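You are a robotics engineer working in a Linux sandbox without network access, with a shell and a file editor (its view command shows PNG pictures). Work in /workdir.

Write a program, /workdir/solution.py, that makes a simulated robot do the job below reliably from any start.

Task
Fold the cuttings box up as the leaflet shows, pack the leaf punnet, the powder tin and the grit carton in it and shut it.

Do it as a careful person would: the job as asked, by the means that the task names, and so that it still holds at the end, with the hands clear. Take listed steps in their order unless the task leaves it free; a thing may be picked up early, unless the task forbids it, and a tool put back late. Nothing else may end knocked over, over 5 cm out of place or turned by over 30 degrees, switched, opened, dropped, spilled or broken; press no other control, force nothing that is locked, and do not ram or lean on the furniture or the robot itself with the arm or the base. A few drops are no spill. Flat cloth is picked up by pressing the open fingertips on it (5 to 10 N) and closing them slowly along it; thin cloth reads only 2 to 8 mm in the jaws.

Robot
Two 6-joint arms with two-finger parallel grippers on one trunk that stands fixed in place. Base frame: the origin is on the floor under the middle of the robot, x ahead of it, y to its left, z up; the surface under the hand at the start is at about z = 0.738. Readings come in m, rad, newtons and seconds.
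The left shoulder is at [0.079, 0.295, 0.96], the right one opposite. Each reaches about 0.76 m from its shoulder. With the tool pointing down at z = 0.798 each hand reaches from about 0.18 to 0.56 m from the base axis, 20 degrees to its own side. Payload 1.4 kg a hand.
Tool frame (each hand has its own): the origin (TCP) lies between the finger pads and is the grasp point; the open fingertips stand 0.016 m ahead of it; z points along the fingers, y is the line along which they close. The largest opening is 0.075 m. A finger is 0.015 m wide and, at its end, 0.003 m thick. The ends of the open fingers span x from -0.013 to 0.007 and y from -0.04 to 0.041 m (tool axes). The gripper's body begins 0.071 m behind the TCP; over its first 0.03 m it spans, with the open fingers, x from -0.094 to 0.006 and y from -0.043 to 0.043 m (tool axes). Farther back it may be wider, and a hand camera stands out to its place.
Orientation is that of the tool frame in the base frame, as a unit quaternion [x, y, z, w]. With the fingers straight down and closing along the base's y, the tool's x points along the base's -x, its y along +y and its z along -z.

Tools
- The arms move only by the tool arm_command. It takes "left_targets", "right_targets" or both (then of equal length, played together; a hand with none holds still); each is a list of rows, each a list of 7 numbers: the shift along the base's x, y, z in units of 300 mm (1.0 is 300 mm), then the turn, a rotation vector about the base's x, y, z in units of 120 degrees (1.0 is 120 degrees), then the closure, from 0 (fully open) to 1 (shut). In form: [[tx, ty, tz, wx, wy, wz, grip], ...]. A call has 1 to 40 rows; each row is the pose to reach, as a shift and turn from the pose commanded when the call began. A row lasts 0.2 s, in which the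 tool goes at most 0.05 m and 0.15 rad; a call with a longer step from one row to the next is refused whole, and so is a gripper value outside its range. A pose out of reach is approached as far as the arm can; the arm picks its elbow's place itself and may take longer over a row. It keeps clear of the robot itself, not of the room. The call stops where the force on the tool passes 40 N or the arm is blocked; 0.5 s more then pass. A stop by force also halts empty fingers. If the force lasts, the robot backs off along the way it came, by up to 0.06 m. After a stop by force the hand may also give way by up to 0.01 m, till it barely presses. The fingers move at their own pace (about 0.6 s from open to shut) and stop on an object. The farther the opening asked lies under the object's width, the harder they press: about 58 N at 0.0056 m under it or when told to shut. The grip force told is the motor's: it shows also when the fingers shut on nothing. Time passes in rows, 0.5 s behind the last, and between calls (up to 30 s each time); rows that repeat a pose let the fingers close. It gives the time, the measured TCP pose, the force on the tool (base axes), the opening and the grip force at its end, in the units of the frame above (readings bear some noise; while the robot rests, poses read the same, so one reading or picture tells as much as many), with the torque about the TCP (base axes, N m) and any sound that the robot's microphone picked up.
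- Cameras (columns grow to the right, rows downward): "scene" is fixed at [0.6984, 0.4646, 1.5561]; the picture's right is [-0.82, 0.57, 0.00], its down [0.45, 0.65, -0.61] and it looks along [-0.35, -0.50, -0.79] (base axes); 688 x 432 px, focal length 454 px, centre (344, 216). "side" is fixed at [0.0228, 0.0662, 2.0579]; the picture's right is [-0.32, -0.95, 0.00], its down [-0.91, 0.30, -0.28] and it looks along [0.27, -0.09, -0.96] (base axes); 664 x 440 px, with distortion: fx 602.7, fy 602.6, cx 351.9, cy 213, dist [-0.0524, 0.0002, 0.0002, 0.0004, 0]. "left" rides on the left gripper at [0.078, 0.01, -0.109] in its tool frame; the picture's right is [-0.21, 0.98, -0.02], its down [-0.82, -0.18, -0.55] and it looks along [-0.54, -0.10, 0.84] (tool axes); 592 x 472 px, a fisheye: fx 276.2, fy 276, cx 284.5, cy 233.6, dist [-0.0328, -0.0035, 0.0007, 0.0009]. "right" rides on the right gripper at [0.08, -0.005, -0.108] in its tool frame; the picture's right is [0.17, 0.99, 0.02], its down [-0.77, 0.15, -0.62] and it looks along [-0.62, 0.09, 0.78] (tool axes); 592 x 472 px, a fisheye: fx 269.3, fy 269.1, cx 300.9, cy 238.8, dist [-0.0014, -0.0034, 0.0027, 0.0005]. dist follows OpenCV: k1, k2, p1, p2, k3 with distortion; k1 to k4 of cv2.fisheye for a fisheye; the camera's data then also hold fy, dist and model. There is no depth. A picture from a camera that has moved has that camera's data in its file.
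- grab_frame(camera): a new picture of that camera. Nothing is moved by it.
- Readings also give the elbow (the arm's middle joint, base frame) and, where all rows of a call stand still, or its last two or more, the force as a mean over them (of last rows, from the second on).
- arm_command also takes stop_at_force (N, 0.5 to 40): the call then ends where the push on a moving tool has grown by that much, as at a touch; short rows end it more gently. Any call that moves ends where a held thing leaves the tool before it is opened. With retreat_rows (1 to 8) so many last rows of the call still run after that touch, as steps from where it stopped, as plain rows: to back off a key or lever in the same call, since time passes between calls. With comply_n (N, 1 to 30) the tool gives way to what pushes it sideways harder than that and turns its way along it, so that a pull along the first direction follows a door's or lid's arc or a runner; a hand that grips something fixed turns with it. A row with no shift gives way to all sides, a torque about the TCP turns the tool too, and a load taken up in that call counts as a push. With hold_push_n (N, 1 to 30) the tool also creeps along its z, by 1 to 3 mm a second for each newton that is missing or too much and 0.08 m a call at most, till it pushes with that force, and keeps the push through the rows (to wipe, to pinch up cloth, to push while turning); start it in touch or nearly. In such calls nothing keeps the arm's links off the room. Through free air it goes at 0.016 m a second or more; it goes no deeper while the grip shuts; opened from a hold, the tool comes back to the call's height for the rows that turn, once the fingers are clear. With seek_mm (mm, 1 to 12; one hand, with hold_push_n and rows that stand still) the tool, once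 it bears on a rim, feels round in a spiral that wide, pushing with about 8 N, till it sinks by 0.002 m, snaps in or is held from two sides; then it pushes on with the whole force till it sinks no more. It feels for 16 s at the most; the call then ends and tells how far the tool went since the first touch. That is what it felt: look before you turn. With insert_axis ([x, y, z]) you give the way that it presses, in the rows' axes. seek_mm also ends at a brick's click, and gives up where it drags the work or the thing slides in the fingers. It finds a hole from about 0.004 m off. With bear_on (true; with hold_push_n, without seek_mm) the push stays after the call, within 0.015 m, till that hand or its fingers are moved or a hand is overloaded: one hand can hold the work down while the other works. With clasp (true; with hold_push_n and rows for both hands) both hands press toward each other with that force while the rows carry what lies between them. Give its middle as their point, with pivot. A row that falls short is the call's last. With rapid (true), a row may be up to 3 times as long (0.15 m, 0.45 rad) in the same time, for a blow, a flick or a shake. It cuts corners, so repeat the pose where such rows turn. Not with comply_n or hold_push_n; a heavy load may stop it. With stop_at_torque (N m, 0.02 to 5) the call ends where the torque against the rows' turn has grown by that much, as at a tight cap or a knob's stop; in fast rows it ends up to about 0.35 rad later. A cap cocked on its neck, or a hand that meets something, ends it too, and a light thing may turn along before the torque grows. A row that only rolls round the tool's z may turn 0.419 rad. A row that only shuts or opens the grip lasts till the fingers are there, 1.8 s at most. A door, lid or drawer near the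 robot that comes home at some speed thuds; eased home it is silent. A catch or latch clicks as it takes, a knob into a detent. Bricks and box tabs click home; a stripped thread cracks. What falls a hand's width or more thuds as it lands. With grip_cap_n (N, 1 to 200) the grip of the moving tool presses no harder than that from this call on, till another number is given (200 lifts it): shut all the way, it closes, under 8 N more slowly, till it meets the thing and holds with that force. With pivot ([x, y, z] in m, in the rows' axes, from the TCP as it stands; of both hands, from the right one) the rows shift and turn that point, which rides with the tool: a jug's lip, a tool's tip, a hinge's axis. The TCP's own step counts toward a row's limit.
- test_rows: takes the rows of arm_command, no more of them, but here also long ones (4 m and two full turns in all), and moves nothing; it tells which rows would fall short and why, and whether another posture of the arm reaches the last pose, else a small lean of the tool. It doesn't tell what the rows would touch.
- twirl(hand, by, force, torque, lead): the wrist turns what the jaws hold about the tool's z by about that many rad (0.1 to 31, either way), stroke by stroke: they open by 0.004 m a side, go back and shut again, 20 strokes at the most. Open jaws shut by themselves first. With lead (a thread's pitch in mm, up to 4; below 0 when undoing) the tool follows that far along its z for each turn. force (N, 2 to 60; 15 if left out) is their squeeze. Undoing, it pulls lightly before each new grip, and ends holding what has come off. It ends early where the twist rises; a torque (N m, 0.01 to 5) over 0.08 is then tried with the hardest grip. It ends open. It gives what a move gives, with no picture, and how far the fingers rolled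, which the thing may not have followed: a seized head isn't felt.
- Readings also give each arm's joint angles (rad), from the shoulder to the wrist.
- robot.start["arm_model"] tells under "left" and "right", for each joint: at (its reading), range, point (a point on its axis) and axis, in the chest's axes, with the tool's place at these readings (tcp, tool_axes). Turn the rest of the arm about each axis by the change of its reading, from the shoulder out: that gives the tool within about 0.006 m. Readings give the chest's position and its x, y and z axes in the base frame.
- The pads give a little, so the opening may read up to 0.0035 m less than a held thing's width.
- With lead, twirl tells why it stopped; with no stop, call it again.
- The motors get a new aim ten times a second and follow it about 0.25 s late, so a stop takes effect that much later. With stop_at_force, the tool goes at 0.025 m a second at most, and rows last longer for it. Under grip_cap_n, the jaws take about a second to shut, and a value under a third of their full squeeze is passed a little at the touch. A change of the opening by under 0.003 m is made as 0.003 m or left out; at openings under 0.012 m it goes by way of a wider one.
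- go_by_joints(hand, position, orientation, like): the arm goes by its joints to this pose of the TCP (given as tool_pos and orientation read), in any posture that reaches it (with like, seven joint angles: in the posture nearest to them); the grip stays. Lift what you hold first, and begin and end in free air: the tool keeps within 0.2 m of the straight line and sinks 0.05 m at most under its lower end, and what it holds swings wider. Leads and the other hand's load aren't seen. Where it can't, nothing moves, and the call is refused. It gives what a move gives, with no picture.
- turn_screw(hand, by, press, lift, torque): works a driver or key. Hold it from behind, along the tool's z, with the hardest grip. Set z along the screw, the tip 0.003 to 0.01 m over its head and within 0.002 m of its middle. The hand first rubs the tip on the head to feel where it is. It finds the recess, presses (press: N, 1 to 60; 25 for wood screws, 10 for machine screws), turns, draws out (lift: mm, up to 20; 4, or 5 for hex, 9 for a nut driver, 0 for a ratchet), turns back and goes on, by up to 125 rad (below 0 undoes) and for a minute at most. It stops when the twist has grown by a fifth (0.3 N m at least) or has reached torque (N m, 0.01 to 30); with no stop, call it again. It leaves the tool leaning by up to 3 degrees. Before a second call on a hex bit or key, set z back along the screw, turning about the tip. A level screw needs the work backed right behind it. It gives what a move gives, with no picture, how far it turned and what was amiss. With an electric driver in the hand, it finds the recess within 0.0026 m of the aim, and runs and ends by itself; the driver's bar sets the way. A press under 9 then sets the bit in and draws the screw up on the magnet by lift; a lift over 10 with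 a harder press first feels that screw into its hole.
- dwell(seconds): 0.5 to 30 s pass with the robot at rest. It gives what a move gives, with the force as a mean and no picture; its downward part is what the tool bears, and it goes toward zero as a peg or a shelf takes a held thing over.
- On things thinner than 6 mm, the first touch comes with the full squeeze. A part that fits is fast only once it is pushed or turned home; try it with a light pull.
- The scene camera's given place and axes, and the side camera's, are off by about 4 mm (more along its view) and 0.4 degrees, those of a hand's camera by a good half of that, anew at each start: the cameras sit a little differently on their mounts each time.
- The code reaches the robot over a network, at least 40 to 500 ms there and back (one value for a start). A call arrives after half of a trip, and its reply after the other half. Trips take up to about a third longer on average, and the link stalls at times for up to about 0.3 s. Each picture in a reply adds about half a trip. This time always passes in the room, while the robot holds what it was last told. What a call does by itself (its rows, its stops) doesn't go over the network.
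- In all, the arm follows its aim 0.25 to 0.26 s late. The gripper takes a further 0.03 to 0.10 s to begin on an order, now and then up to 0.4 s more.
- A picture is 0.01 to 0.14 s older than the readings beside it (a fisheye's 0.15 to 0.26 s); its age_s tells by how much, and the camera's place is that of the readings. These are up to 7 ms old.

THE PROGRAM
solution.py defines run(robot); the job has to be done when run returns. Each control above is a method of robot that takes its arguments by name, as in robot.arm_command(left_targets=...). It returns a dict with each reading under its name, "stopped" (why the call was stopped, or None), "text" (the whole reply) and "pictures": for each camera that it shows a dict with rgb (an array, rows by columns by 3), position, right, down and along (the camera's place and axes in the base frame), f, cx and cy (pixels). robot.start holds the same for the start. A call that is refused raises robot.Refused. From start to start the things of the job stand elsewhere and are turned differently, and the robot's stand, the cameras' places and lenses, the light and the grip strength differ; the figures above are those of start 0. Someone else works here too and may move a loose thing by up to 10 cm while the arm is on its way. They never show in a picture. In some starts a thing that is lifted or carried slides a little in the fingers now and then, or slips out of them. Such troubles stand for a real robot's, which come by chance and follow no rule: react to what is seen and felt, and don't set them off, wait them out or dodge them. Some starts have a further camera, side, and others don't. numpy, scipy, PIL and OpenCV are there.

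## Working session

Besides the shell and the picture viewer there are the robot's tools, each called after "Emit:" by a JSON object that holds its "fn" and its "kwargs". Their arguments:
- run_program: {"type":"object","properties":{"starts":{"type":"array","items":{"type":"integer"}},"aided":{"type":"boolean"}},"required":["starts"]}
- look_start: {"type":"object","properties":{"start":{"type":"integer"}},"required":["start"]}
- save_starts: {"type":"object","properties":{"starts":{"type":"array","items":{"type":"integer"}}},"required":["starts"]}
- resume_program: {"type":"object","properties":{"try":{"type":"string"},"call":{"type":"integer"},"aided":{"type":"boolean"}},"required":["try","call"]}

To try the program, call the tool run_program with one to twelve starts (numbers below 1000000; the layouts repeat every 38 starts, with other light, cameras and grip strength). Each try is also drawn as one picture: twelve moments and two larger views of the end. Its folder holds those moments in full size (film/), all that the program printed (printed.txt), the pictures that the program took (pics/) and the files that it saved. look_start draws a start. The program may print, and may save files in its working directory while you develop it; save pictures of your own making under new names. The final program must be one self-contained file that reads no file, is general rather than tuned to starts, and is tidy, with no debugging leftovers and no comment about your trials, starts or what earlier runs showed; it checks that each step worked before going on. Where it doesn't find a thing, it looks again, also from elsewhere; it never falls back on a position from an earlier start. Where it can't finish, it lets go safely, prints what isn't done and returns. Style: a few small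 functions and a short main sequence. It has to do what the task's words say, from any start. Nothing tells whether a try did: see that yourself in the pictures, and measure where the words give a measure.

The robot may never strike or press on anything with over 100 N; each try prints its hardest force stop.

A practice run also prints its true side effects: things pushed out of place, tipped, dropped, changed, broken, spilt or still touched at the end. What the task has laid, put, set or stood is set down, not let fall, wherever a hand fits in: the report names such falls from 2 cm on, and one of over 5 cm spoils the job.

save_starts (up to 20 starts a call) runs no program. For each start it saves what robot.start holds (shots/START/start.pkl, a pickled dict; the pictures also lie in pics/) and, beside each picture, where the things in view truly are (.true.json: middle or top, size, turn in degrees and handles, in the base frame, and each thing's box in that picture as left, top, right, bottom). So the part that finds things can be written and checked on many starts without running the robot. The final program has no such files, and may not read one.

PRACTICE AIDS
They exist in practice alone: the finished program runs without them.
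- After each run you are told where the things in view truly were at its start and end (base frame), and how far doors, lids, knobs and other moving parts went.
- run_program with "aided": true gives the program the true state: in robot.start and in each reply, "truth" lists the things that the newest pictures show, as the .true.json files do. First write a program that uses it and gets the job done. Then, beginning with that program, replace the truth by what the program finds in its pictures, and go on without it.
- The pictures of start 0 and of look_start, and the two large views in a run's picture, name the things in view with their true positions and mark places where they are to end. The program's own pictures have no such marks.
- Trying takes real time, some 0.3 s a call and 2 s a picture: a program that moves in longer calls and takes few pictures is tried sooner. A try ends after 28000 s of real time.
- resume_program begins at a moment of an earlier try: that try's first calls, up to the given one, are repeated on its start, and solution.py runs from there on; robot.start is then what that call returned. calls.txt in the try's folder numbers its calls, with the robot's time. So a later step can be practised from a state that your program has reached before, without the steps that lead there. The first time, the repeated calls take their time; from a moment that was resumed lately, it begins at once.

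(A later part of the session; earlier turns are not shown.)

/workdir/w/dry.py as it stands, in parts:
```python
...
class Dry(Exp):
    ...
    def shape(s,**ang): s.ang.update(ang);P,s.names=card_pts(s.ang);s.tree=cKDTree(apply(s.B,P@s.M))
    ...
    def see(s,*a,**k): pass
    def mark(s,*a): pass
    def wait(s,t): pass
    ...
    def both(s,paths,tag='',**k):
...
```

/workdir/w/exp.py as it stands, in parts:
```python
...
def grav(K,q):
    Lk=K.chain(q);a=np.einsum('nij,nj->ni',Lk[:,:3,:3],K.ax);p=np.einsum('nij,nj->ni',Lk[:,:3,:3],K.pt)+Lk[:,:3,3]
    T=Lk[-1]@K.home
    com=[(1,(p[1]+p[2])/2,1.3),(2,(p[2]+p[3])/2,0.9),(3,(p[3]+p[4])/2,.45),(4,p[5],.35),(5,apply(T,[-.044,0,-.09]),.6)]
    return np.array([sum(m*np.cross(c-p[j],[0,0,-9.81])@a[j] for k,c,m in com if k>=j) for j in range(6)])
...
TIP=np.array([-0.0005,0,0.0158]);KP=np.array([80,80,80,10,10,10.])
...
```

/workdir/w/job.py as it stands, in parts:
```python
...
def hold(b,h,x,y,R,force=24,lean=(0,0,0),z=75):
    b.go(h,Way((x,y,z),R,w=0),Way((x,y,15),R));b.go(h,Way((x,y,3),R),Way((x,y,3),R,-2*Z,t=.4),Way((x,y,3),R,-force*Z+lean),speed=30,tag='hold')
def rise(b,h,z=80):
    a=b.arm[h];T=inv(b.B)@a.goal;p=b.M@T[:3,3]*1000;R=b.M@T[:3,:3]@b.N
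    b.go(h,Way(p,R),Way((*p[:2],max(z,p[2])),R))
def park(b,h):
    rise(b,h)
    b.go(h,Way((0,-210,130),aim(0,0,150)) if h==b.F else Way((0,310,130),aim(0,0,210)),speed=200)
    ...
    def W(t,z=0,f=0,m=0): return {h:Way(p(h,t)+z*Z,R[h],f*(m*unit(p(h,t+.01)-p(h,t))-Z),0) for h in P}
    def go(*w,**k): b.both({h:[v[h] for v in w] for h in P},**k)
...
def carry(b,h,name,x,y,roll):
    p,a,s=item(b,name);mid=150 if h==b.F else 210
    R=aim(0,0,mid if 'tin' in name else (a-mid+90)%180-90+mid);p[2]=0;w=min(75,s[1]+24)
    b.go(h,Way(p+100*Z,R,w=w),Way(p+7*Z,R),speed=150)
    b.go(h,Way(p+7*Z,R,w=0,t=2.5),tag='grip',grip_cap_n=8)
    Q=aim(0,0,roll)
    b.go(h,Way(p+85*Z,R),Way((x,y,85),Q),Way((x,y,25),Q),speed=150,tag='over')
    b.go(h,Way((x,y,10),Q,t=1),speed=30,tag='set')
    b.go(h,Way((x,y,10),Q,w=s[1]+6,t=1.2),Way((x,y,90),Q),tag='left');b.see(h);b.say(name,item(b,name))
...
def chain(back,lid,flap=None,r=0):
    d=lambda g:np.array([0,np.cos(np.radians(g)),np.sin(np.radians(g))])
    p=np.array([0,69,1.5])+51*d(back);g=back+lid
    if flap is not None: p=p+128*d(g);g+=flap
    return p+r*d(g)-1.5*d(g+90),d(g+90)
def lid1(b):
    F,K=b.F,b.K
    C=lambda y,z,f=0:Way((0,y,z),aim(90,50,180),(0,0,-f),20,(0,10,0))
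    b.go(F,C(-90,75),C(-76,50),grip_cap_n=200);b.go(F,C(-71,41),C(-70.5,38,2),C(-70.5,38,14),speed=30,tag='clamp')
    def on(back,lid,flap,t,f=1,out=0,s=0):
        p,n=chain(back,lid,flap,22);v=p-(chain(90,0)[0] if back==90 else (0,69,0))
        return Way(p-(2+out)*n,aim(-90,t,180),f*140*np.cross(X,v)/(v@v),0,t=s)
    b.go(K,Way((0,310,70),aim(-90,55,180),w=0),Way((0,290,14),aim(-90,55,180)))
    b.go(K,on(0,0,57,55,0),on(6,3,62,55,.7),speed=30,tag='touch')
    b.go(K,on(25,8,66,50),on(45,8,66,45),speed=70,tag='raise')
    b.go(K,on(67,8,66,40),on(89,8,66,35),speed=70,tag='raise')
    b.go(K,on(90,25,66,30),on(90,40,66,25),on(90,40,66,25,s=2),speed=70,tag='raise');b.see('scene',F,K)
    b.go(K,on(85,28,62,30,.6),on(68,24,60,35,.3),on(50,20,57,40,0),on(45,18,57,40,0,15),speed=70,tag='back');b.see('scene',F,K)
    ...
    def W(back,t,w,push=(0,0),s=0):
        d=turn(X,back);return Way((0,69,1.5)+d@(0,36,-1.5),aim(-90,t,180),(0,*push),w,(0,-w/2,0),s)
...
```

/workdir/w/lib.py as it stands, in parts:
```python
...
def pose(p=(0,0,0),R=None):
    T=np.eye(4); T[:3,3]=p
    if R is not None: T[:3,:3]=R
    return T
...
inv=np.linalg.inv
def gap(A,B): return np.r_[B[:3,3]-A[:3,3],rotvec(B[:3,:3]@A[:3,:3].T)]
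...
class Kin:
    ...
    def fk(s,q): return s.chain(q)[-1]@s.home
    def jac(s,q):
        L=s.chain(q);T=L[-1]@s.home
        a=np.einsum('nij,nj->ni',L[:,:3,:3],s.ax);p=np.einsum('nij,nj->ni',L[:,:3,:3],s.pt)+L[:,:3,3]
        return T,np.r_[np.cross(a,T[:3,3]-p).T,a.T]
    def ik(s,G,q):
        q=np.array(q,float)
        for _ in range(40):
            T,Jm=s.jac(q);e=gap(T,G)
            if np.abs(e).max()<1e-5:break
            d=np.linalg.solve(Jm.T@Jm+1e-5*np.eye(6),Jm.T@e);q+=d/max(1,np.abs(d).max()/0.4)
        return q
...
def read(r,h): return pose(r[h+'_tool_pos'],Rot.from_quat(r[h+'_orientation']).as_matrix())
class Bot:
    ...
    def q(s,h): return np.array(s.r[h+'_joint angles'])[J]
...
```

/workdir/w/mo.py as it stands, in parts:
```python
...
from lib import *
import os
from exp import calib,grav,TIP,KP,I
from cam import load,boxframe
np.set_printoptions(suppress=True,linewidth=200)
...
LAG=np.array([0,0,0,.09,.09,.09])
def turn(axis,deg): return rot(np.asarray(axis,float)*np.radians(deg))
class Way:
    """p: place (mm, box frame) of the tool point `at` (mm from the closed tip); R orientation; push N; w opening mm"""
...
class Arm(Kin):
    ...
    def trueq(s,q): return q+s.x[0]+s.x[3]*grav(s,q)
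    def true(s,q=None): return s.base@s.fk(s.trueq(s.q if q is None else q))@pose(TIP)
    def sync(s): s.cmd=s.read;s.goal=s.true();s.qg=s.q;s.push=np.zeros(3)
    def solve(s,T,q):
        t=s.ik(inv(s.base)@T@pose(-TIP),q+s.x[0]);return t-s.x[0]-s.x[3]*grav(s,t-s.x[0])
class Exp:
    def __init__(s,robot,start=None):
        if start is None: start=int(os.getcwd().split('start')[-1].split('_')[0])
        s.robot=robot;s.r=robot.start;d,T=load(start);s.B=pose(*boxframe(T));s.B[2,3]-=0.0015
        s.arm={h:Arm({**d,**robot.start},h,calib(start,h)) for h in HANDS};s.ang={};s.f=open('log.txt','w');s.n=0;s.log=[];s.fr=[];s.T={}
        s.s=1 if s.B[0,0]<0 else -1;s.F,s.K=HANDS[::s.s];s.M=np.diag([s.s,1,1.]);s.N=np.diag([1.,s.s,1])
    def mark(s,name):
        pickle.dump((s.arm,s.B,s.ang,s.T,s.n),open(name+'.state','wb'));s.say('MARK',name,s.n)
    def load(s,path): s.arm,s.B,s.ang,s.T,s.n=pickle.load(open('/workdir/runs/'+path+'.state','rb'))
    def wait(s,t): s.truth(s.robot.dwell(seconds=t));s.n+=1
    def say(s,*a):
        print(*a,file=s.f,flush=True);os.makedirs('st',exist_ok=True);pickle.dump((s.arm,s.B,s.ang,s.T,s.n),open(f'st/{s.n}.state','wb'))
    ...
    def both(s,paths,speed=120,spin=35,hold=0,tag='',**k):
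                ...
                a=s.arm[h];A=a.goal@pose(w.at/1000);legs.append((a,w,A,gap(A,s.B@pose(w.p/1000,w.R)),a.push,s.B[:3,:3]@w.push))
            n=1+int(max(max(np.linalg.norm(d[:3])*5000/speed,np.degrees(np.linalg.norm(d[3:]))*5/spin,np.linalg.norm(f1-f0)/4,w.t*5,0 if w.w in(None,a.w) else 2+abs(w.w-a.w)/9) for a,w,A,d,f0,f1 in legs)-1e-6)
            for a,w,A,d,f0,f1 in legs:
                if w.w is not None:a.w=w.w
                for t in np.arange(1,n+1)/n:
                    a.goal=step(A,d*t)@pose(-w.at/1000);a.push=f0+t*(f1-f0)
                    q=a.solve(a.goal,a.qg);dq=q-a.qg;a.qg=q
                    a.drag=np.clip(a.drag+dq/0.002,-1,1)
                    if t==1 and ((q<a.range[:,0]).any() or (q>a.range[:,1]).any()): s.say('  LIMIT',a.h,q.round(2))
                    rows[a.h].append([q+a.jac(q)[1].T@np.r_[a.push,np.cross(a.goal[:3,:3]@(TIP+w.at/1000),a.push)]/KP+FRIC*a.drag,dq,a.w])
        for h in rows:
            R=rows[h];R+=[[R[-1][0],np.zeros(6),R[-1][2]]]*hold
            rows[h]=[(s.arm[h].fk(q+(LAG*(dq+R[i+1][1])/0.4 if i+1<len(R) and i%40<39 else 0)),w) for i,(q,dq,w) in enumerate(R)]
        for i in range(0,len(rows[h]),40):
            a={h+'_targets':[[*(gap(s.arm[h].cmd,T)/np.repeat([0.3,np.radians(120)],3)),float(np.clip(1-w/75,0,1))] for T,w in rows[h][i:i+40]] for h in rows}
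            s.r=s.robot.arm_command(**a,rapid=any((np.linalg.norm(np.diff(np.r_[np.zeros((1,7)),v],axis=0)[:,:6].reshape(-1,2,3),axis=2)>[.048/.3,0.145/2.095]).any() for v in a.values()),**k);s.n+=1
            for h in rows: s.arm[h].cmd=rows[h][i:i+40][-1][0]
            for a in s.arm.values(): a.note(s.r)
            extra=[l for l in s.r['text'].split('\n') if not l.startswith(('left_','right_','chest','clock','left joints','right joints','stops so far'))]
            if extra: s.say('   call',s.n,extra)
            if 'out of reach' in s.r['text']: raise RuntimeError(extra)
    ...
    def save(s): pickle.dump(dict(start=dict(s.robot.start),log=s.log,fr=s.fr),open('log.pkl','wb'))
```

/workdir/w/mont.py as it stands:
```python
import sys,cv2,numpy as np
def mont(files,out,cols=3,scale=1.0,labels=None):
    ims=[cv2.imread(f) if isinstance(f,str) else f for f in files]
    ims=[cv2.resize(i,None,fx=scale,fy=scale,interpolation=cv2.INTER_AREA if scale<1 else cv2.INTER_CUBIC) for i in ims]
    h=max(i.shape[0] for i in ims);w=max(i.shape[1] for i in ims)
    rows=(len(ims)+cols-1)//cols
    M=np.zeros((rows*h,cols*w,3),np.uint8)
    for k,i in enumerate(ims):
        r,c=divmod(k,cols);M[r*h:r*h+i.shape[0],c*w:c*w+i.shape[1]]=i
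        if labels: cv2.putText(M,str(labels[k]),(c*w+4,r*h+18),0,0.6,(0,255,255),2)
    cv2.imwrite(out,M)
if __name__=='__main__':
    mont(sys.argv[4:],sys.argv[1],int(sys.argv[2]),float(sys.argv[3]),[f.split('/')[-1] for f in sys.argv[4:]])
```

```bash
cd /workdir && python - <<'E'
import re
s=open('w/mo.py').read()
s=s.replace("""        t=s.ik(inv(s.base)@T@pose(-TIP),q+s.x[0]);return t-s.x[0]-s.x[3]*grav(s,t-s.x[0])
""","""        t=s.ik(inv(s.base)@T@pose(-TIP),q+s.x[0]);return s.within(t-s.x[0]-s.x[3]*grav(s,t-s.x[0]),.03)
    def within(s,q,m):
        lo,hi=s.range[:,0]+m,s.range[:,1]-m;free=(q>lo)&(q<hi)
        if free.all(): return q
        G=s.fk(q);q=np.clip(q,lo,hi);W=np.repeat([1,.02],3)
        for _ in range(5):
            T,Jm=s.jac(q);q[free]+=np.linalg.lstsq(W[:,None]*Jm[:,free],W*gap(T,G),rcond=None)[0]
        return np.clip(q,lo,hi)
""")
s=s.replace("rows[h]=[(s.arm[h].fk(q+(LAG*(dq+R[i+1][1])/0.4 if i+1<len(R) and i%40<39 else 0)),w)","rows[h]=[(s.arm[h].fk(s.arm[h].within(q+(LAG*(dq+R[i+1][1])/0.4 if i+1<len(R) and i%40<39 else 0),.012)),w)")
open('w/mo.py','w').write(s)
s=open('w/job.py').read()
s=s.replace("b.go(h,Way(p+85*Z,R),Way((x,y,85),Q),Way((x,y,25),Q),speed=150,tag='over')","b.go(h,Way(p+78*Z,R),Way((x,y,78),Q),Way((x,y,25),Q),speed=150,tag='over')")
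open('w/job.py','w').write(s)
E
python - <<'E'
import pickle,numpy as np
d=pickle.load(open('/workdir/shots/8/start.pkl','rb'))
print(np.array(d['arm_model']['left']['range']))
E
```

```text
[[-2.58309  3.01942]
 [-1.53589  2.05949]
 [ 0.       0.     ]
 [ 0.03491  3.05433]
 [-1.53589  1.53589]
 [ 0.03491  3.10669]
 [-2.05949  2.05949]]
```

Emit:
{"fn": "resume_program", "kwargs": {"try": "047_start8", "call": 197, "aided": true}}

```text
start 8: the program crashed; ended at 517 s after 7 calls; force stops 0; side effects: none; picture: runs/049_start8/film.png
truly, at the start (base frame, m): cuttings box middle [0.362, 0.004, 0.738], turned 9.0 degrees; leaf punnet middle [0.302, 0.389, 0.747], turned -18.0 degrees; cuttings box inside top [0.362, 0.005, 0.739], turned 9.0 degrees; powder tin middle [0.399, -0.397, 0.747], turned -16.0 degrees; grit carton middle [0.509, 0.319, 0.746], turned 33.0 degrees; cuttings box left front ear middle [0.271, -0.107, 0.738], turned to -0.0 degrees (shut 90.0, open 0.0); cuttings box left side middle [0.256, -0.013, 0.738], turned to -0.0 degrees (shut 90.0, open 0.0); cuttings box front wall middle [0.377, -0.09, 0.738], turned to -0.0 degrees (shut 90.0, open 0.0); cuttings box lid middle [0.333, 0.186, 0.738], turned to 0.0 degrees (shut 90.0, open 0.0); cuttings box wall top middle [0.381, -0.118, 0.738], turned to -0.0 degrees (shut 90.0, open 0.0); cuttings box left lid wing middle [0.238, 0.174, 0.738], turned to 0.0 degrees (shut 90.0, open 0.0); cuttings box back wall middle [0.347, 0.097, 0.738], turned to -0.0 degrees (shut 90.0, open 0.0); cuttings box left back ear middle [0.241, 0.08, 0.738], turned to 0.0 degrees (shut 90.0, open 0.0); cuttings box inner wall middle [0.386, -0.146, 0.738], turned to -0.0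 degrees (shut 90.0, open 0.0); cuttings box lid flap middle [0.32, 0.27, 0.738], turned to 0.0 degrees (shut 90.0, open 0.0); cuttings box right lid wing middle [0.427, 0.204, 0.738], turned to 0.0 degrees (shut 90.0, open 0.0)
truly, at the end (base frame, m): cuttings box middle [0.378, -0.043, 0.738], turned 1.0 degrees; leaf punnet middle [0.408, -0.043, 0.75], turned -88.0 degrees; cuttings box inside top [0.378, -0.042, 0.739], turned 1.0 degrees; powder tin middle [0.399, -0.397, 0.747], turned -16.0 degrees; cuttings box wall top middle [0.379, -0.109, 0.79], turned to 80.0 degrees (shut 90.0, open 0.0); cuttings box right side middle [0.459, -0.041, 0.764], turned to 90.0 degrees (shut 90.0, open 0.0); cuttings box right back ear middle [0.429, 0.027, 0.763], turned to 83.7 degrees (shut 90.0, open 0.0); cuttings box inner wall middle [0.379, -0.106, 0.765], turned to 99.0 degrees (shut 90.0, open 0.0); cuttings box front wall middle [0.379, -0.113, 0.764], turned to 89.5 degrees (shut 90.0, open 0.0); cuttings box left back ear middle [0.323, 0.024, 0.763], turned to 83.7 degrees (shut 90.0, open 0.0); cuttings box left side middle [0.296, -0.045, 0.764], turned to 90.0 degrees (shut 90.0, open 0.0); cuttings box back wall middle [0.375, 0.051, 0.738], turned to -0.0 degrees (shut 90.0, open 0.0); cuttings box right lid wing middle [0.448, 0.146, 0.757], turned to 96.5 degrees (shut 90.0, open 0.0); cuttings box lid middle [0.373, 0.141, 0.738], turned to 0.0 degrees (shut 90.0, open 0.0); cuttings box left lid wing middle [0.298, 0.142, 0.757], turned to 95.4 degrees (shut 90.0, open 0.0); cuttings box lid flap middle [0.372, 0.216, 0.755], turned to 56.6 degrees (shut 90.0, open 0.0)
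truly, parts that move: cuttings box left front ear turns from 90 (shut) to 0 (open) degrees: -0 at the start, -0 to 89.6 on the way, 89.6 at the end; cuttings box left side turns from 90 (shut) to 0 (open) degrees: -0 at the start, -0 to 90 on the way, 90 at the end; cuttings box front wall turns from 90 (shut) to 0 (open) degrees: -0 at the start, -0 to 89.5 on the way, 89.5 at the end; cuttings box lid turns from 90 (shut) to 0 (open) degrees: 0 at the start, 0 to 0 on the way, 0 at the end; cuttings box wall top turns from 90 (shut) to 0 (open) degrees: -0 at the start, -0 to 80 on the way, 80 at the end; cuttings box left lid wing turns from 90 (shut) to 0 (open) degrees: 0 at the start, 0 to 95.4 on the way, 95.4 at the end; cuttings box back wall turns from 90 (shut) to 0 (open) degrees: -0 at the start, -0 to -0 on the way, -0 at the end; cuttings box left back ear turns from 90 (shut) to 0 (open) degrees: 0 at the start, 0 to 83.7 on the way, 83.7 at the end
Traceback (most recent call last):
  File "solution.py", line 5, in run
    pack(b);b.see('scene',F,K,update=True);b.mark('packed')
    ~~~~^^^
  File "/workdir/w/job.py", line 126, in pack
    h=hand(n);carry(b,h,n,x,y,180 if 'grit' in n else 270 if h==b.K else 90);park(b,h)
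                                                                             ~~~~^^^^^
  File "/workdir/w/job.py", line 8, in park
    rise(b,h)
    ~~~~^^^^^
  File "/workdir/w/job.py", line 6, in rise
    b.go(h,Way(p,R),Way((*p[:2],max(z,p[2])),R))
    ~~~~^^^^^^^^^^^^^^^^^^^^^^^^^^^^^^^^^^^^^^^^
  File "/workdir/w/mo.py", line 48, in go
    def go(s,h,*ways,**k): return s.both({h:ways},**k)
                                  ~~~~~~^^^^^^^^^^^^^^
  File "/workdir/w/mo.py", line 70, in both
    s.r=s.robot.arm_command(**a,rapid=any((np.linalg.norm(np.diff(np.r_[np.zeros((1,7)),v],axis=0)[:,:6].reshape(-1,2,3),axis=2)>[.048/.3,0.145/2.095]).any() for v in a.values()),**k);s.n+=1
        ~~~~~~~~~~~~~~~~~~~^^^^^^^^^^^^^^^^^^^^^^^^^^^^^^^^^^^^^^^^^^^^^^^^^^^^^^^^^^^^^^^^^^^^^^^^^^^^^^^^^^^^^^^^^^^^^^^^^^^^^^^^^^^^^^^^^^^^^^^^^^^^^^^^^^^^^^^^^^^^^^^^^^^^^^^^^^^^
Refused: row 1 steps farther than a row can; nothing moved
```

```bash
cd /workdir && ./lg
```

```text
== runs/049_start8/log.txt
199 grip l want [ 66 434 7] off [ 5 2 -3] F [0 0 0] w 49.1 
200 over l want [-35 2 25] off [ 2 0 -3] F [-5 -5 0] w 49.1 
201 set l want [-35 2 10] off [ 2 -1 -2] F [ -8 -10 0] w 49.1 
202 left l want [-35 2 90] off [6 4 0] F [-6 -7 -1] w 55.2 
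203 box [0. 0. 1.] 1.0 0 
leaf punnet (array([-30.40955723, -0.59726476, 13.5 ]), np.float64(-90.72122308870081), array([69., 49., 21.]))
```

```bash
cd /workdir && cat > /tmp/dbg.py <<'E'
import sys;sys.path.insert(0,'/workdir/w')
from job import *
class R:
    start=load(8)[0]
    def arm_command(s,**k): print({a:np.round(v,3) for a,v in k.items()});raise SystemExit
b=Exp(R(),8);b.load('049_start8/st/203')
a=b.arm['left'];print(a.q,a.qg,a.cmd,a.read,a.goal, np.linalg.det(a.goal))
rise(b,'left')
E
cd /tmp && python dbg.py; tail -8 /workdir/runs/049_start8/calls.txt | cut -c1-300
```

```text
[ 0.81839437  1.23233772  0.42908528  1.50731984  1.54584573 -0.74993388] [ 0.8168504   1.24095816  0.41440685  1.50589     1.5544012  -0.74704716] [[-0.00356901  0.99950206 -0.03135122  0.40823019]
 [ 0.9999835   0.00370837  0.00438812 -0.0316236 ]
 [ 0.00450219 -0.03133505 -0.9994988   0.84669307]
 [ 0.          0.          0.          1.        ]] [[-0.00277589  0.99932003 -0.03676653  0.4066    ]
 [ 0.999992    0.00287988  0.00277589 -0.0326    ]
 [ 0.00287988 -0.03675853 -0.99932003  0.8453    ]
 [ 0.          0.          0.          1.        ]] [[-0.02231701  0.99975094  0.          0.41253134]
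 [ 0.99975094  0.02231701 -0.         -0.04030094]
 [-0.         -0.         -1.          0.8265    ]
 [ 0.          0.          0.          1.        ]] 0.9999999999999999
196 497.8 s grab_frame
197 498.2 s grab_frame
198 501.0 s arm_command
199 506.0 s arm_command
200 510.8 s arm_command
201 512.6 s arm_command
202 516.6 s arm_command
203 516.9 s grab_frameTraceback (most recent call last):
  File "/tmp/dbg.py", line 8, in <module>
    rise(b,'left')
    ~~~~^^^^^^^^^^
  File "/workdir/w/job.py", line 6, in rise
    b.go(h,Way(p,R),Way((*p[:2],max(z,p[2])),R))
    ~~~~^^^^^^^^^^^^^^^^^^^^^^^^^^^^^^^^^^^^^^^^
  File "/workdir/w/mo.py", line 48, in go
    def go(s,h,*ways,**k): return s.both({h:ways},**k)
                                  ~~~~~~^^^^^^^^^^^^^^
  File "/workdir/w/mo.py", line 70, in both
    s.r=s.robot.arm_command(**a,rapid=any((np.linalg.norm(np.diff(np.r_[np.zeros((1,7)),v],axis=0)[:,:6].reshape(-1,2,3),axis=2)>[.048/.3,0.145/2.095]).any() for v in a.values()),**k);s.n+=1
        ~~~~~~~~~~~~~~~~~~~^^^^^^^^^^^^^^^^^^^^^^^^^^^^^^^^^^^^^^^^^^^^^^^^^^^^^^^^^^^^^^^^^^^^^^^^^^^^^^^^^^^^^^^^^^^^^^^^^^^^^^^^^^^^^^^^^^^^^^^^^^^^^^^^^^^^^^^^^^^^^^^^^^^^^^^^^^^^
  File "/tmp/dbg.py", line 5, in arm_command
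    def arm_command(s,**k): print({a:np.round(v,3) for a,v in k.items()});raise SystemExit
                                     ~~~~~~~~^^^^^
    return _wrapfunc(a, 'round', decimals=decimals, out=out)
    return _wrapit(obj, method, *args, **kwds)
    result = getattr(arr, method)(*args, **kwds)
numpy._core._exceptions._UFuncOutputCastingError: Cannot cast ufunc 'multiply' output from dtype('float64') to dtype('bool') with casting rule 'same_kind'
```

```bash
cd /workdir && python - <<'E'
s=open('w/mo.py').read()
i=s.index("    def solve(s,T,q):");j=s.index("class Exp:")
s=s[:i]+'''    def solve(s,T,q):
        off=s.trueq(q)-q;return s.reach(inv(s.base)@T@pose(-TIP),q,off,np.array([.03,.03,.35,.03,.03,.03]))
    def reach(s,G,q,off,m):
        lo,hi=s.range[:,0]+m,s.range[:,1]-m;W=np.repeat([1,.03],3);q=np.clip(q,lo,hi)
        for _ in range(30):
            T,Jm=s.jac(q+off);d=lsq_linear(W[:,None]*Jm,W*gap(T,G),(np.maximum(lo-q,-.3)-1e-9,np.minimum(hi-q,.3)+1e-9),'bvls').x;q=q+d
            if abs(d).max()<1e-4: break
        return q
    def within(s,q,m):
        if ((q>s.range[:,0]+m)&(q<s.range[:,1]-m)).all(): return q
        return s.reach(s.fk(q),q,0,m)
'''+s[j:]
s=s.replace("import os\n","import os\nfrom scipy.optimize import lsq_linear\n")
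s=s.replace("""if t==1 and ((q<a.range[:,0]).any() or (q>a.range[:,1]).any()): s.say('  LIMIT',a.h,q.round(2))""","""if t==1 and np.linalg.norm(gap(a.true(q),a.goal)[3:])>.02: s.say('  LEAN',a.h,q.round(2),np.degrees(gap(a.true(q),a.goal)[3:]).round(1))""")
open('w/mo.py','w').write(s)
E
```

```text
(no output)
```

Emit:
{"fn": "resume_program", "kwargs": {"try": "047_start8", "call": 197, "aided": true}}

```text
start 8: the program ran to its end; ended at 652 s after 75 calls; force stops 0; side effects: none; picture: runs/050_start8/film.png
truly, at the start (base frame, m): cuttings box middle [0.362, 0.004, 0.738], turned 9.0 degrees; leaf punnet middle [0.302, 0.389, 0.747], turned -18.0 degrees; cuttings box inside top [0.362, 0.005, 0.739], turned 9.0 degrees; powder tin middle [0.399, -0.397, 0.747], turned -16.0 degrees; grit carton middle [0.509, 0.319, 0.746], turned 33.0 degrees; cuttings box left front ear middle [0.271, -0.107, 0.738], turned to -0.0 degrees (shut 90.0, open 0.0); cuttings box left side middle [0.256, -0.013, 0.738], turned to -0.0 degrees (shut 90.0, open 0.0); cuttings box front wall middle [0.377, -0.09, 0.738], turned to -0.0 degrees (shut 90.0, open 0.0); cuttings box lid middle [0.333, 0.186, 0.738], turned to 0.0 degrees (shut 90.0, open 0.0); cuttings box wall top middle [0.381, -0.118, 0.738], turned to -0.0 degrees (shut 90.0, open 0.0); cuttings box left lid wing middle [0.238, 0.174, 0.738], turned to 0.0 degrees (shut 90.0, open 0.0); cuttings box back wall middle [0.347, 0.097, 0.738], turned to -0.0 degrees (shut 90.0, open 0.0); cuttings box left back ear middle [0.241, 0.08, 0.738], turned to 0.0 degrees (shut 90.0, open 0.0); cuttings box inner wall middle [0.386, -0.146, 0.738], turned to -0.0 degrees (shut 90.0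, open 0.0); cuttings box lid flap middle [0.32, 0.27, 0.738], turned to 0.0 degrees (shut 90.0, open 0.0); cuttings box right lid wing middle [0.427, 0.204, 0.738], turned to 0.0 degrees (shut 90.0, open 0.0)
truly, at the end (base frame, m): cuttings box middle [0.372, -0.047, 0.738], turned 0.0 degrees; leaf punnet middle [0.4, -0.052, 0.75], turned -86.0 degrees; cuttings box inside top [0.372, -0.045, 0.739], turned 0.0 degrees; powder tin middle [0.333, -0.068, 0.75], turned 46.0 degrees; grit carton middle [0.327, -0.02, 0.749], turned 6.0 degrees; cuttings box lid flap middle [0.371, 0.213, 0.759], turned to 55.9 degrees (shut 90.0, open 0.0); cuttings box wall top middle [0.372, -0.113, 0.789], turned to 81.6 degrees (shut 90.0, open 0.0); cuttings box front wall middle [0.372, -0.116, 0.764], turned to 89.5 degrees (shut 90.0, open 0.0); cuttings box inner wall middle [0.372, -0.109, 0.765], turned to 97.5 degrees (shut 90.0, open 0.0); cuttings box left lid wing middle [0.296, 0.14, 0.759], turned to 95.2 degrees (shut 90.0, open 0.0); cuttings box lid middle [0.371, 0.138, 0.74], turned to 1.5 degrees (shut 90.0, open 0.0); cuttings box right lid wing middle [0.449, 0.14, 0.759], turned to 87.4 degrees (shut 90.0, open 0.0); cuttings box left front ear middle [0.32, -0.113, 0.763], turned to 89.6 degrees (shut 90.0, open 0.0); cuttings box right side middle [0.453, -0.046, 0.764], turned to 90.0 degrees (shut 90.0, open 0.0); cuttings box left side middle [0.29, -0.047, 0.764], turned to 90.0 degrees (shut 90.0, open 0.0); cuttings box back wall middle [0.371, 0.048, 0.738], turned to -0.0 degrees (shut 90.0, open 0.0)
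truly, parts that move: cuttings box left front ear turns from 90 (shut) to 0 (open) degrees: -0 at the start, -0 to 89.6 on the way, 89.6 at the end; cuttings box left side turns from 90 (shut) to 0 (open) degrees: -0 at the start, -0 to 90 on the way, 90 at the end; cuttings box front wall turns from 90 (shut) to 0 (open) degrees: -0 at the start, -0 to 89.5 on the way, 89.5 at the end; cuttings box lid turns from 90 (shut) to 0 (open) degrees: 0 at the start, 0 to 11.7 on the way, 1.5 at the end; cuttings box wall top turns from 90 (shut) to 0 (open) degrees: -0 at the start, -0 to 81.6 on the way, 81.6 at the end; cuttings box left lid wing turns from 90 (shut) to 0 (open) degrees: 0 at the start, 0 to 95.4 on the way, 95.2 at the end; cuttings box back wall turns from 90 (shut) to 0 (open) degrees: -0 at the start, -0.8 to -0 on the way, -0 at the end; cuttings box left back ear turns from 90 (shut) to 0 (open) degrees: 0 at the start, 0 to 83.7 on the way, 83.5 at the end
```

```bash
cd /workdir && ./lg
```

```text
== runs/050_start8/log.txt
199 grip l want [ 66 434 7] off [ 4 2 -2] F [0 0 1] w 49.1 
200 over l want [-35 2 25] off [ 5 1 -8] F [7 8 1] w 49.1 
201 set l want [-35 2 10] off [ 2 -1 -2] F [-3 -1 1] w 49.1 
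 LEAN left [ 0.82 1.25 0.38 1.51 1.55 -0.75] [1. 1. 0.2]
202 left l want [-35 2 90] off [-1 0 4] F [-5 -4 -2] w 55.2 
203 box [0. 0. 1.] 1.0 0 
leaf punnet (array([-30.40955723, -0.59726476, 13.5 ]), np.float64(-90.72122308870081), array([69., 49., 21.]))
 LEAN left [ 0.82 1.25 0.38 1.5 1.55 -0.75] [1. 1. 0.2]
 LEAN left [ 0.82 1.25 0.38 1.5 1.55 -0.75] [1. 1. 0.2]
207 grip l want [-139 359 7] off [ 4 1 -5] F [2 0 0] w 40.7 
208 over l want [32 25 25] off [ 4 0 -5] F [0 1 1] w 40.7 
209 set l want [32 25 10] off [ 4 0 -3] F [-2 -1 0] w 40.7 
210 left l want [32 25 90] off [ 0 -2 2] F [ 3 3 -1] w 46.8 
211 box [0. 0. 1.] 1.0 0 
grit carton (array([34.01632879, 25.8471148 , 12.5 ]), np.float64(-179.7212230887008), array([63., 41., 19.]))
215 grip r want [ -14 -354 7] off [ 3 -1 -4] F [0 0 0] w 47.7 
216 over r want [ 32 -27 25] off [ 4 0 -4] F [-2 2 -1] w 47.7 
217 set r want [ 32 -27 10] off [ 4 -1 -4] F [ 2 -3 2] w 47.7 
218 left r want [ 32 -27 90] off [-1 2 3] F [-5 4 0] w 53.8 
219 box [0. 0. 1.] 1.0 0 
powder tin (array([ 36.13193047, -24.11811541, 13.5 ]), np.float64(137.27877691129922), array([48., 48., 22.]))
224 box [0. 0. 1.] 1.0 0 
MARK packed 224
226 clamp r want [ 0 -70 38] off [ 1 -2 -8] F [ 0 2 12] w 20.6 
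228 touch l want [ 0 257 47] off [3 0 0] F [-1 1 -2] w 0.0 lid=4
229 raise l want [ 0 174 161] off [ 0 -3 5] F [-2 0 -2] w 0.0 
230 raise l want [ 0 34 189] off [ 1 -3 0] F [ 3 1 -1] w 0.0 
231 raise l want [ 0 -35 148] off [ 1 -2 -3] F [-2 -1 0] w 0.0 lid=0
234 box [ 0. -1. 1.] 1.0 0 
235 back l want [ 0 168 180] off [ 3 1 -2] F [-1 -1 0] w 0.0 
238 box [ 0. -1. 1.] 1.0 0 
240 fork l want [ 0 83 35] off [-39 19 2] F [-1 9 2] w 56.4 lid=12 top=81 inner=98 wingR=97
241 fork l want [ 0 71 37] off [-5 -5 3] F [ 2 0 -2] w 56.3 lid=1
242 fork l want [ 0 70 38] off [ 0 -3 -2] F [-1 -1 -3] w 56.3 
245 box [ 9. -16. 1.] -11.0 0 wingR=92
 call 246 ['stopped in row 5 (right hand): the held thing left the tool; the commanded pose is now the measured one']
246 ready r want [ 0 -69 145] off [ 10 -8 -95] F [ 0 2 -3] w 20.0 wingR=87
249 box [-7. -8. 1.] 0.0 0 
250 tuck r want [ 0 -59 106] off [ 4 2 -6] F [ 3 -1 0] w 0.0 
250 tuck l want [ 0 70 38] off [ -2 -10 7] F [-1 0 -1] w 56.3 
251 tuck r want [ 0 -51 92] off [ 4 11 -1] F [1 0 3] w 0.0 
251 tuck l want [ 0 70 38] off [ 1 -19 14] F [-1 1 1] w 56.3 
252 tuck r want [ 0 -55 75] off [ 3 11 2] F [-4 1 -2] w 0.0 
252 tuck l want [ 0 70 38] off [ 1 -19 14] F [0 1 1] w 56.3 
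253 tuck r want [ 0 -59 60] off [ 3 11 3] F [1 2 2] w 0.0 
253 tuck l want [ 0 70 38] off [ 1 -19 14] F [ 0 -1 1] w 56.3 
256 box [-6. -4. 1.] 0.0 0 
257 take l want [ 0 70 38] off [ -2 -19 3] F [ 0 2 -2] w 53.3 
258 off r want [ 0 -86 79] off [-2 0 2] F [ 1 0 -2] w 0.0 
258 off l want [ 0 70 38] off [ 3 0 -10] F [1 1 0] w 49.3 
259 press l want [ 0 70 38] off [ 2 6 -17] F [-4 -4 -1] w 49.3 
262 box [-6. -4. 1.] 0.0 0 
263 free l want [ 0 60 80] off [ 3 2 -2] F [ 0 -1 -2] w 60.3 
270 box [-6. -4. 1.] 0.0 0 
272 box [ 0. -0. 1.] 0.0 0 
```

```bash
cd /workdir && ls runs/050_start8/pics | grep png | tr '\n' ' ' && python w/mont.py /tmp/m.png 3 0.8 $(ls runs/050_start8/pics/*.png | sed -n 8,16p)
```

```text
246_left.png 252_left.png 261_left.png 270_right.png 273_scene.png 274_right.png 275_left.png 283_scene.png 284_right.png 285_left.png 287_scene.png 288_right.png 289_left.png 294_scene.png 295_right.png 296_left.png 298_scene.png 299_right.png 300_left.png 305_scene.png 306_right.png 307_left.png 311_scene.png 312_right.png 313_left.png 319_scene.png 320_right.png 321_left.png 323_scene.png 
```

View /tmp/m.png

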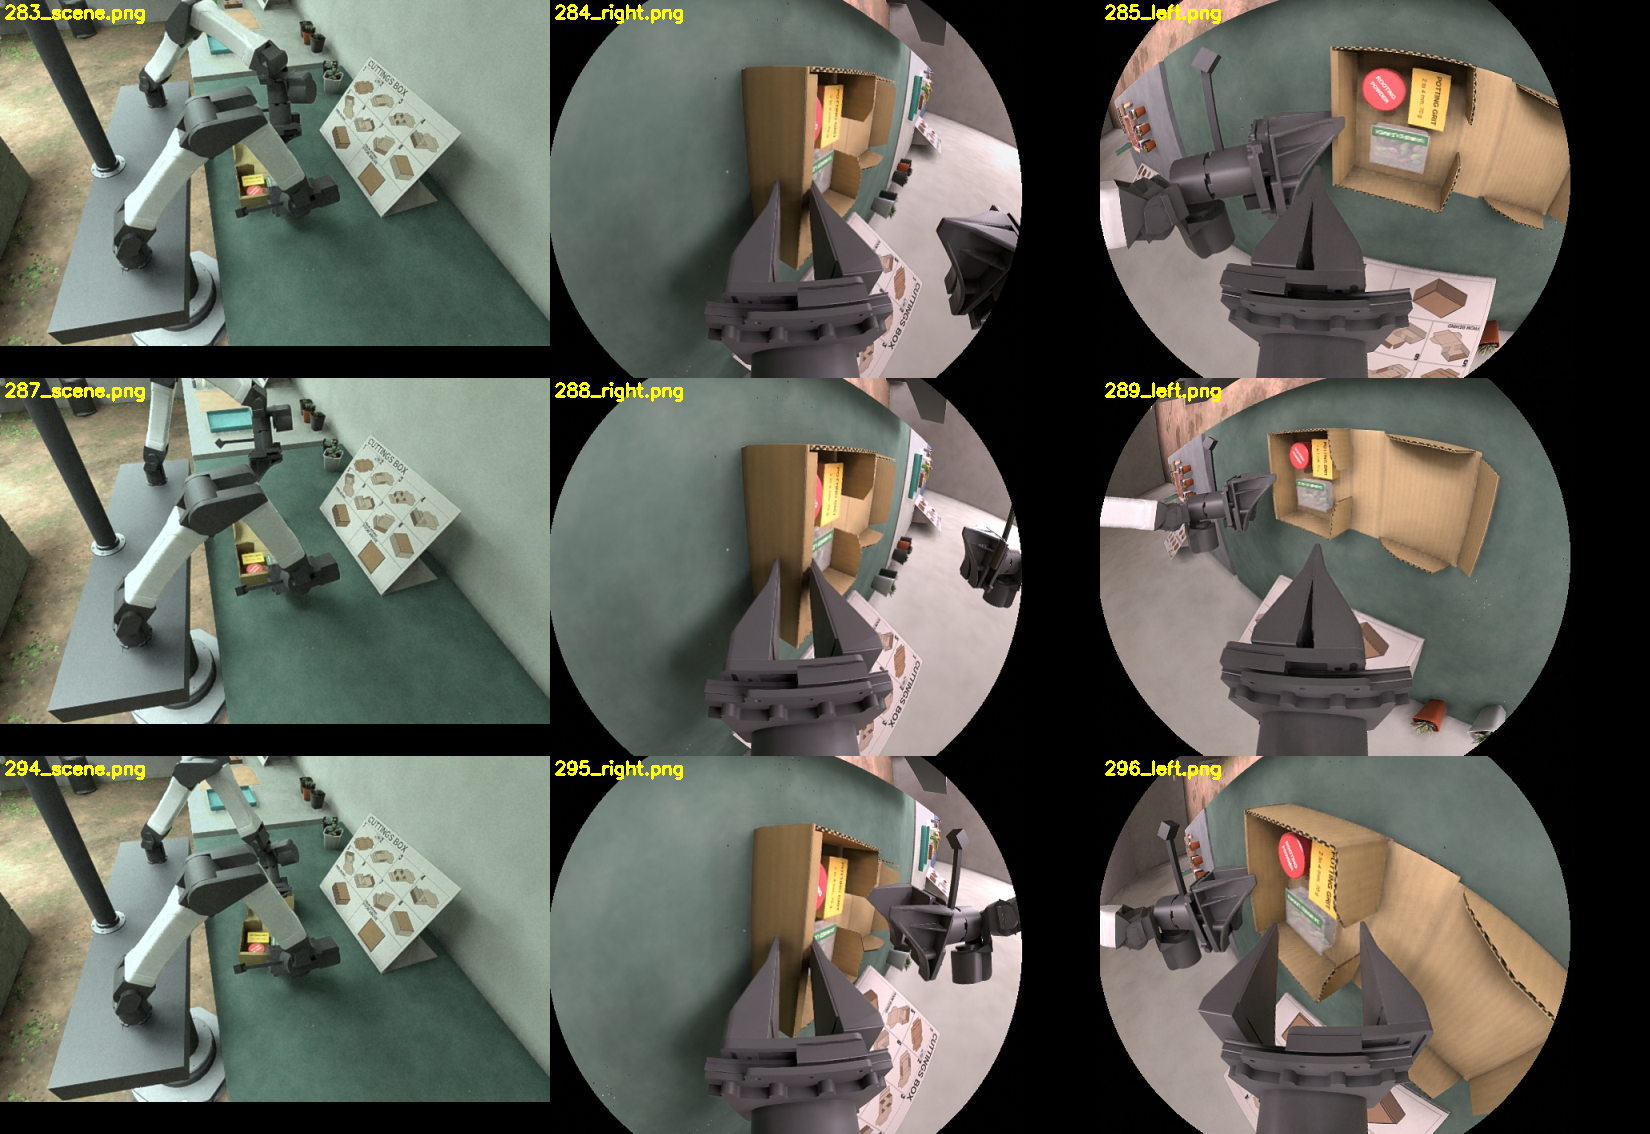

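```bash
cd /workdir
python - <<'E'
s=open('w/job.py').read()
i=s.index("def lid1(b):")
s=s[:i]+'''def reflap(b,top=135):
    F,K=b.F,b.K;hold(b,F,0,145,aim(90,20,180),z=100)
    def on(g,f=1,s=0): p,n=chain(0,0,g,32);return Way(p,aim(-90,15,180),n*f*4,48,(0,-24,0),s)
    b.go(K,Way((0,310,80),aim(-90,15,180),w=48,at=(0,-24,0)),Way((0,285,22),aim(-90,15,180),at=(0,-24,0)))
    b.go(K,on(60,0),on(80),on(100),on(120),on(top,1.1),on(top,1.1,2),speed=40,tag='flap')
    b.go(K,on(110,.5),on(85,.1),on(68,0),Way((0,280,80),aim(-90,15,180),at=(0,-24,0)),speed=50,tag='free');park(b,F)
def C(y,z,f=0,w=20): return Way((0,y,z),aim(90,50,180),(0,0,-f),w,(0,w/2,0))
def KF(lid,t,w,push=None,s=0,r=42):
    p,n=chain(90,lid,None,r);return Way(p-1.5*n,aim(-90,t,180),n*140/r if push is None else (0,*push),w,(0,w/2,0),s)
def lid1(b):
    F,K=b.F,b.K
    b.go(F,C(-90,75),C(-76,50),grip_cap_n=200);b.go(F,C(-71,41),C(-70.5,38,2),C(-70.5,36,14),speed=30,tag='clamp')
    def arc(r,g,t,rad=0,M=150):
        d=turn(X,g);return Way((0,69,1.5)+d@(0,r,0),aim(-90,t,180),d@(0,-rad,M/r),0)
    b.go(K,Way((0,310,70),aim(-90,55,180),w=0),Way((0,275,12),aim(-90,55,180)),grip_cap_n=200)
    b.go(K,arc(186,1.8,55,0,0),arc(183,1.8,55,1.5,50),arc(178,10,55,1.5),speed=30,tag='touch')
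    b.go(K,arc(174,25,55,1.3),arc(168,40,55,1),speed=60,tag='raise')
    b.go(K,arc(150,55,55,.5),arc(115,66,55,.3),speed=60,tag='raise')
    b.go(K,arc(95,78,55),KF(5,55,0),speed=50,tag='raise');b.see('scene',F,K)
    b.go(K,KF(25,62,30),KF(42,62,56),speed=30,tag='lid')
    b.go(K,KF(57,54,56),speed=30,tag='lid');b.see('scene',F,K)
def lid2(b):
    F,K=b.F,b.K
    def B(t,push,s=0,w=56): return Way((0,71.5,37),aim(-90,t,180),(0,*push),w,(0,-w/2,0),s)
    def on(lid,flap,t,f=0,out=0,down=0):
        p,n=chain(90,lid,flap,24);return Way(p-(1.5+out)*n,aim(90,t,180),f*n-down*Z,50,(0,25,0))
    b.go(K,B(48,(-1.5,-3)),speed=30,tag='fork')
    b.go(F,C(-72,38,0,30),C(-110,62,0,50),on(55,72,40,0,25),tag='ready');b.see('scene',F,K);b.mark('ready')
    b.both({F:[on(55,72,40),on(59,88,42,4)],K:[B(48,(-1.5,-3)),B(48,(-4,-1))]},speed=25,tag='tuck')
    b.both({F:[on(63,107,46,5,0,1)],K:[B(50,(-6,0))]},speed=25,tag='tuck');b.see('scene',F,K)
    b.both({F:[on(70,107,50,5,0,1)],K:[B(50,(-6,0))]},speed=25,tag='tuck')
    b.both({F:[on(77,104,48,4.5,0,1.5)],K:[B(50,(-6,0))]},speed=25,tag='tuck');b.see('scene',F,K)
    def top(lid,t,f,s=0,out=0): p,n=chain(90,lid,None,95);return Way(p-(1+out)*n,aim(90,t,180),-f*Z,50,(0,-25,0),s)
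    b.both({F:[top(80,30,3)],K:[B(50,(-2,0))]},speed=25,tag='take')
    b.both({F:[top(90,12,8,2)],K:[B(50,(-3,0))]},speed=25,tag='press');b.see('scene',F,K)
    b.go(K,B(50,(0,0),0,62),Way((0,100,110),aim(-90,40,180),w=62),tag='free');park(b,K)
    b.go(F,top(90,12,0),top(90,12,0,0,40),speed=30,tag='free')
    park(b,F);b.see('scene',F,K,update=True);b.wait(10);b.see('scene')
'''
open('w/job.py','w').write(s)
E
cat > solution.py <<'E'
import sys;sys.path.insert(0,'/workdir/w')
from job import *
def run(robot):
    b=Exp(robot);F,K=b.F,b.K;b.load('050_start8/packed')
    reflap(b);b.mark('flap')
    lid1(b);lid2(b)
    b.save()
E
cat w/t.py; cat > w/t.py <<'E'
from dry import *
from job import *
b=Dry(8);b.shape(sideL=90,sideR=90,fearL=90,fearR=90,bearL=84,bearR=84,front=90,top=80,inner=99,wingL=95,wingR=95,flap=57)
print((aim(-90,50,180))[:,1],aim(90,50,180)[:,1])
reflap(b);lid1(b);b.shape(back=90,lid=57,flap=73);lid2(b)
E
cd w && python t.py
```

```text
from dry import *
from job import *
b=Dry();F,K=b.F,b.K
b.shape(sideL=90,sideR=90,fearL=90,fearR=90,bearL=85,bearR=85,front=90,top=80,inner=100,wingL=95,wingR=95,flap=57);lid1(b);b.shape(back=53,lid=20);lid2(b)
[-0.         -0.64278761  0.76604444] [-0.         -0.64278761 -0.76604444]
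       F arms   63  j4   30  xmin 0.282 card  25 lid[-20  -6 -15]
hold   F arms   64  j4   48  xmin 0.282 card  14 lid[-20  -6 -15]
       K arms   67  j4   32  xmin 0.282 card  18 flap[-20  24 -15]
flap   K arms   22  j4   53  xmin 0.282 card   5 flap[-20  30 -15]
free   K arms   28  j4   42  xmin 0.282 card   6 flap[-20  30 -15]
       F arms   67  j4   39  xmin 0.282 card  14 lid[-20  -6 -15]
       F arms   99  j4   30  xmin 0.367 card  56 bearL[-20  -6 -15]
       F arms  380  j4   31  xmin 0.282 card  13 inner[-7 12  0]
clamp  F arms  380  j5   39  xmin 0.282 card   1 inner[-11  10  -5]
       K arms  405  j4   28  xmin 0.282 card  17 flap[-20  -6 -15]
touch  K arms  429  j5   32  xmin 0.282 card   1 flap[-20  -6 -15]
raise  K arms  367  j5   32  xmin 0.282 card  14 flap[-28   9 -25]
raise  K arms  289  j5   33  xmin 0.282 card  77 wingL[-71  43 -87]
raise  K arms  246  j5   35  xmin 0.282 card  55 bearL[-20   6 -15]
lid    K arms  225  j5   32  xmin 0.282 card  11 bearL[-15  28 -10]
lid    K arms  221  j5   36  xmin 0.282 card   9 bearL[-15  28 -10]
fork   K arms  219  j5   46  xmin 0.282 card   3 lid[  6 -28   0]
ready  F arms  181  j5   38  xmin 0.282 card   1 flap[-28  34 -25]
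tuck   F arms  169  j5   47  xmin 0.372 card   9 flap[-20 -31 -15]
tuck   K arms  169  j5   44  xmin 0.282 card   3 lid[  6 -28   0]
tuck   F arms  176  j5   42  xmin 0.372 card   2 flap[-24 -33 -20]
tuck   K arms  176  j5   41  xmin 0.282 card   4 lid[  6 -28   0]
tuck   F arms  184  j5   38  xmin 0.282 card   0 lid[  6  25 -10]
tuck   K arms  184  j5   41  xmin 0.282 card   5 lid[  6 -28   0]
tuck   F arms   59  j5   40  xmin 0.282 card   0 flap[-13  25 -30]
tuck   K arms   59  j5   41  xmin 0.282 card   5 lid[  6 -28   0]
take   F arms   57  j5   48  xmin 0.282 card   1 inner[ -7 -25   0]
take   K arms   57  j5   42  xmin 0.282 card   5 lid[  6 -28   0]
press  F arms   56  j4   50  xmin 0.282 card   1 lid[  6  41 -50]
press  K arms   56  j5   42  xmin 0.282 card   5 lid[  6 -28   0]
free   K arms   52  j5   43  xmin 0.282 card   7 lid[  6 -31   0]
       K arms  135  j5   51  xmin 0.372 card  66 lid[ 6 31  0]
       K arms  140  j4   30  xmin 0.352 card  75 lid[ -7 -31   0]
free   F arms  250  j4   41  xmin 0.282 card   0 lid[  0  25 -35]
       F arms  251  j4   41  xmin 0.372 card   2 lid[  6  31 -15]
       F arms  259  j4   30  xmin 0.355 card   1 flap[ -7  31 -15]
```

```bash
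cd /workdir && python - <<'E'
s=open('w/job.py').read()
s=s.replace("f*n-down*Z,50,(0,25,0))","f*n-down*Z,34,(0,17,0))")
s=s.replace("C(-110,62,0,50),on(55,72,40,0,25)","C(-125,52,0,30),C(-125,130,0,34),on(55,72,40,0,25)")
s=s.replace("on(59,88,42,4)","on(59,88,40,4)").replace("on(63,107,46,5,0,1)","on(63,107,36,5,0,1)").replace("on(70,107,50,5,0,1)","on(70,107,30,5,0,1)").replace("on(77,104,48,4.5,0,1.5)","on(77,104,32,4.5,0,1.5)")
s=s.replace("chain(90,lid,None,95)","chain(90,lid,None,100)").replace("top(80,30,3)","top(80,20,3)")
open('w/job.py','w').write(s)
E
```

```text
(no output)
```

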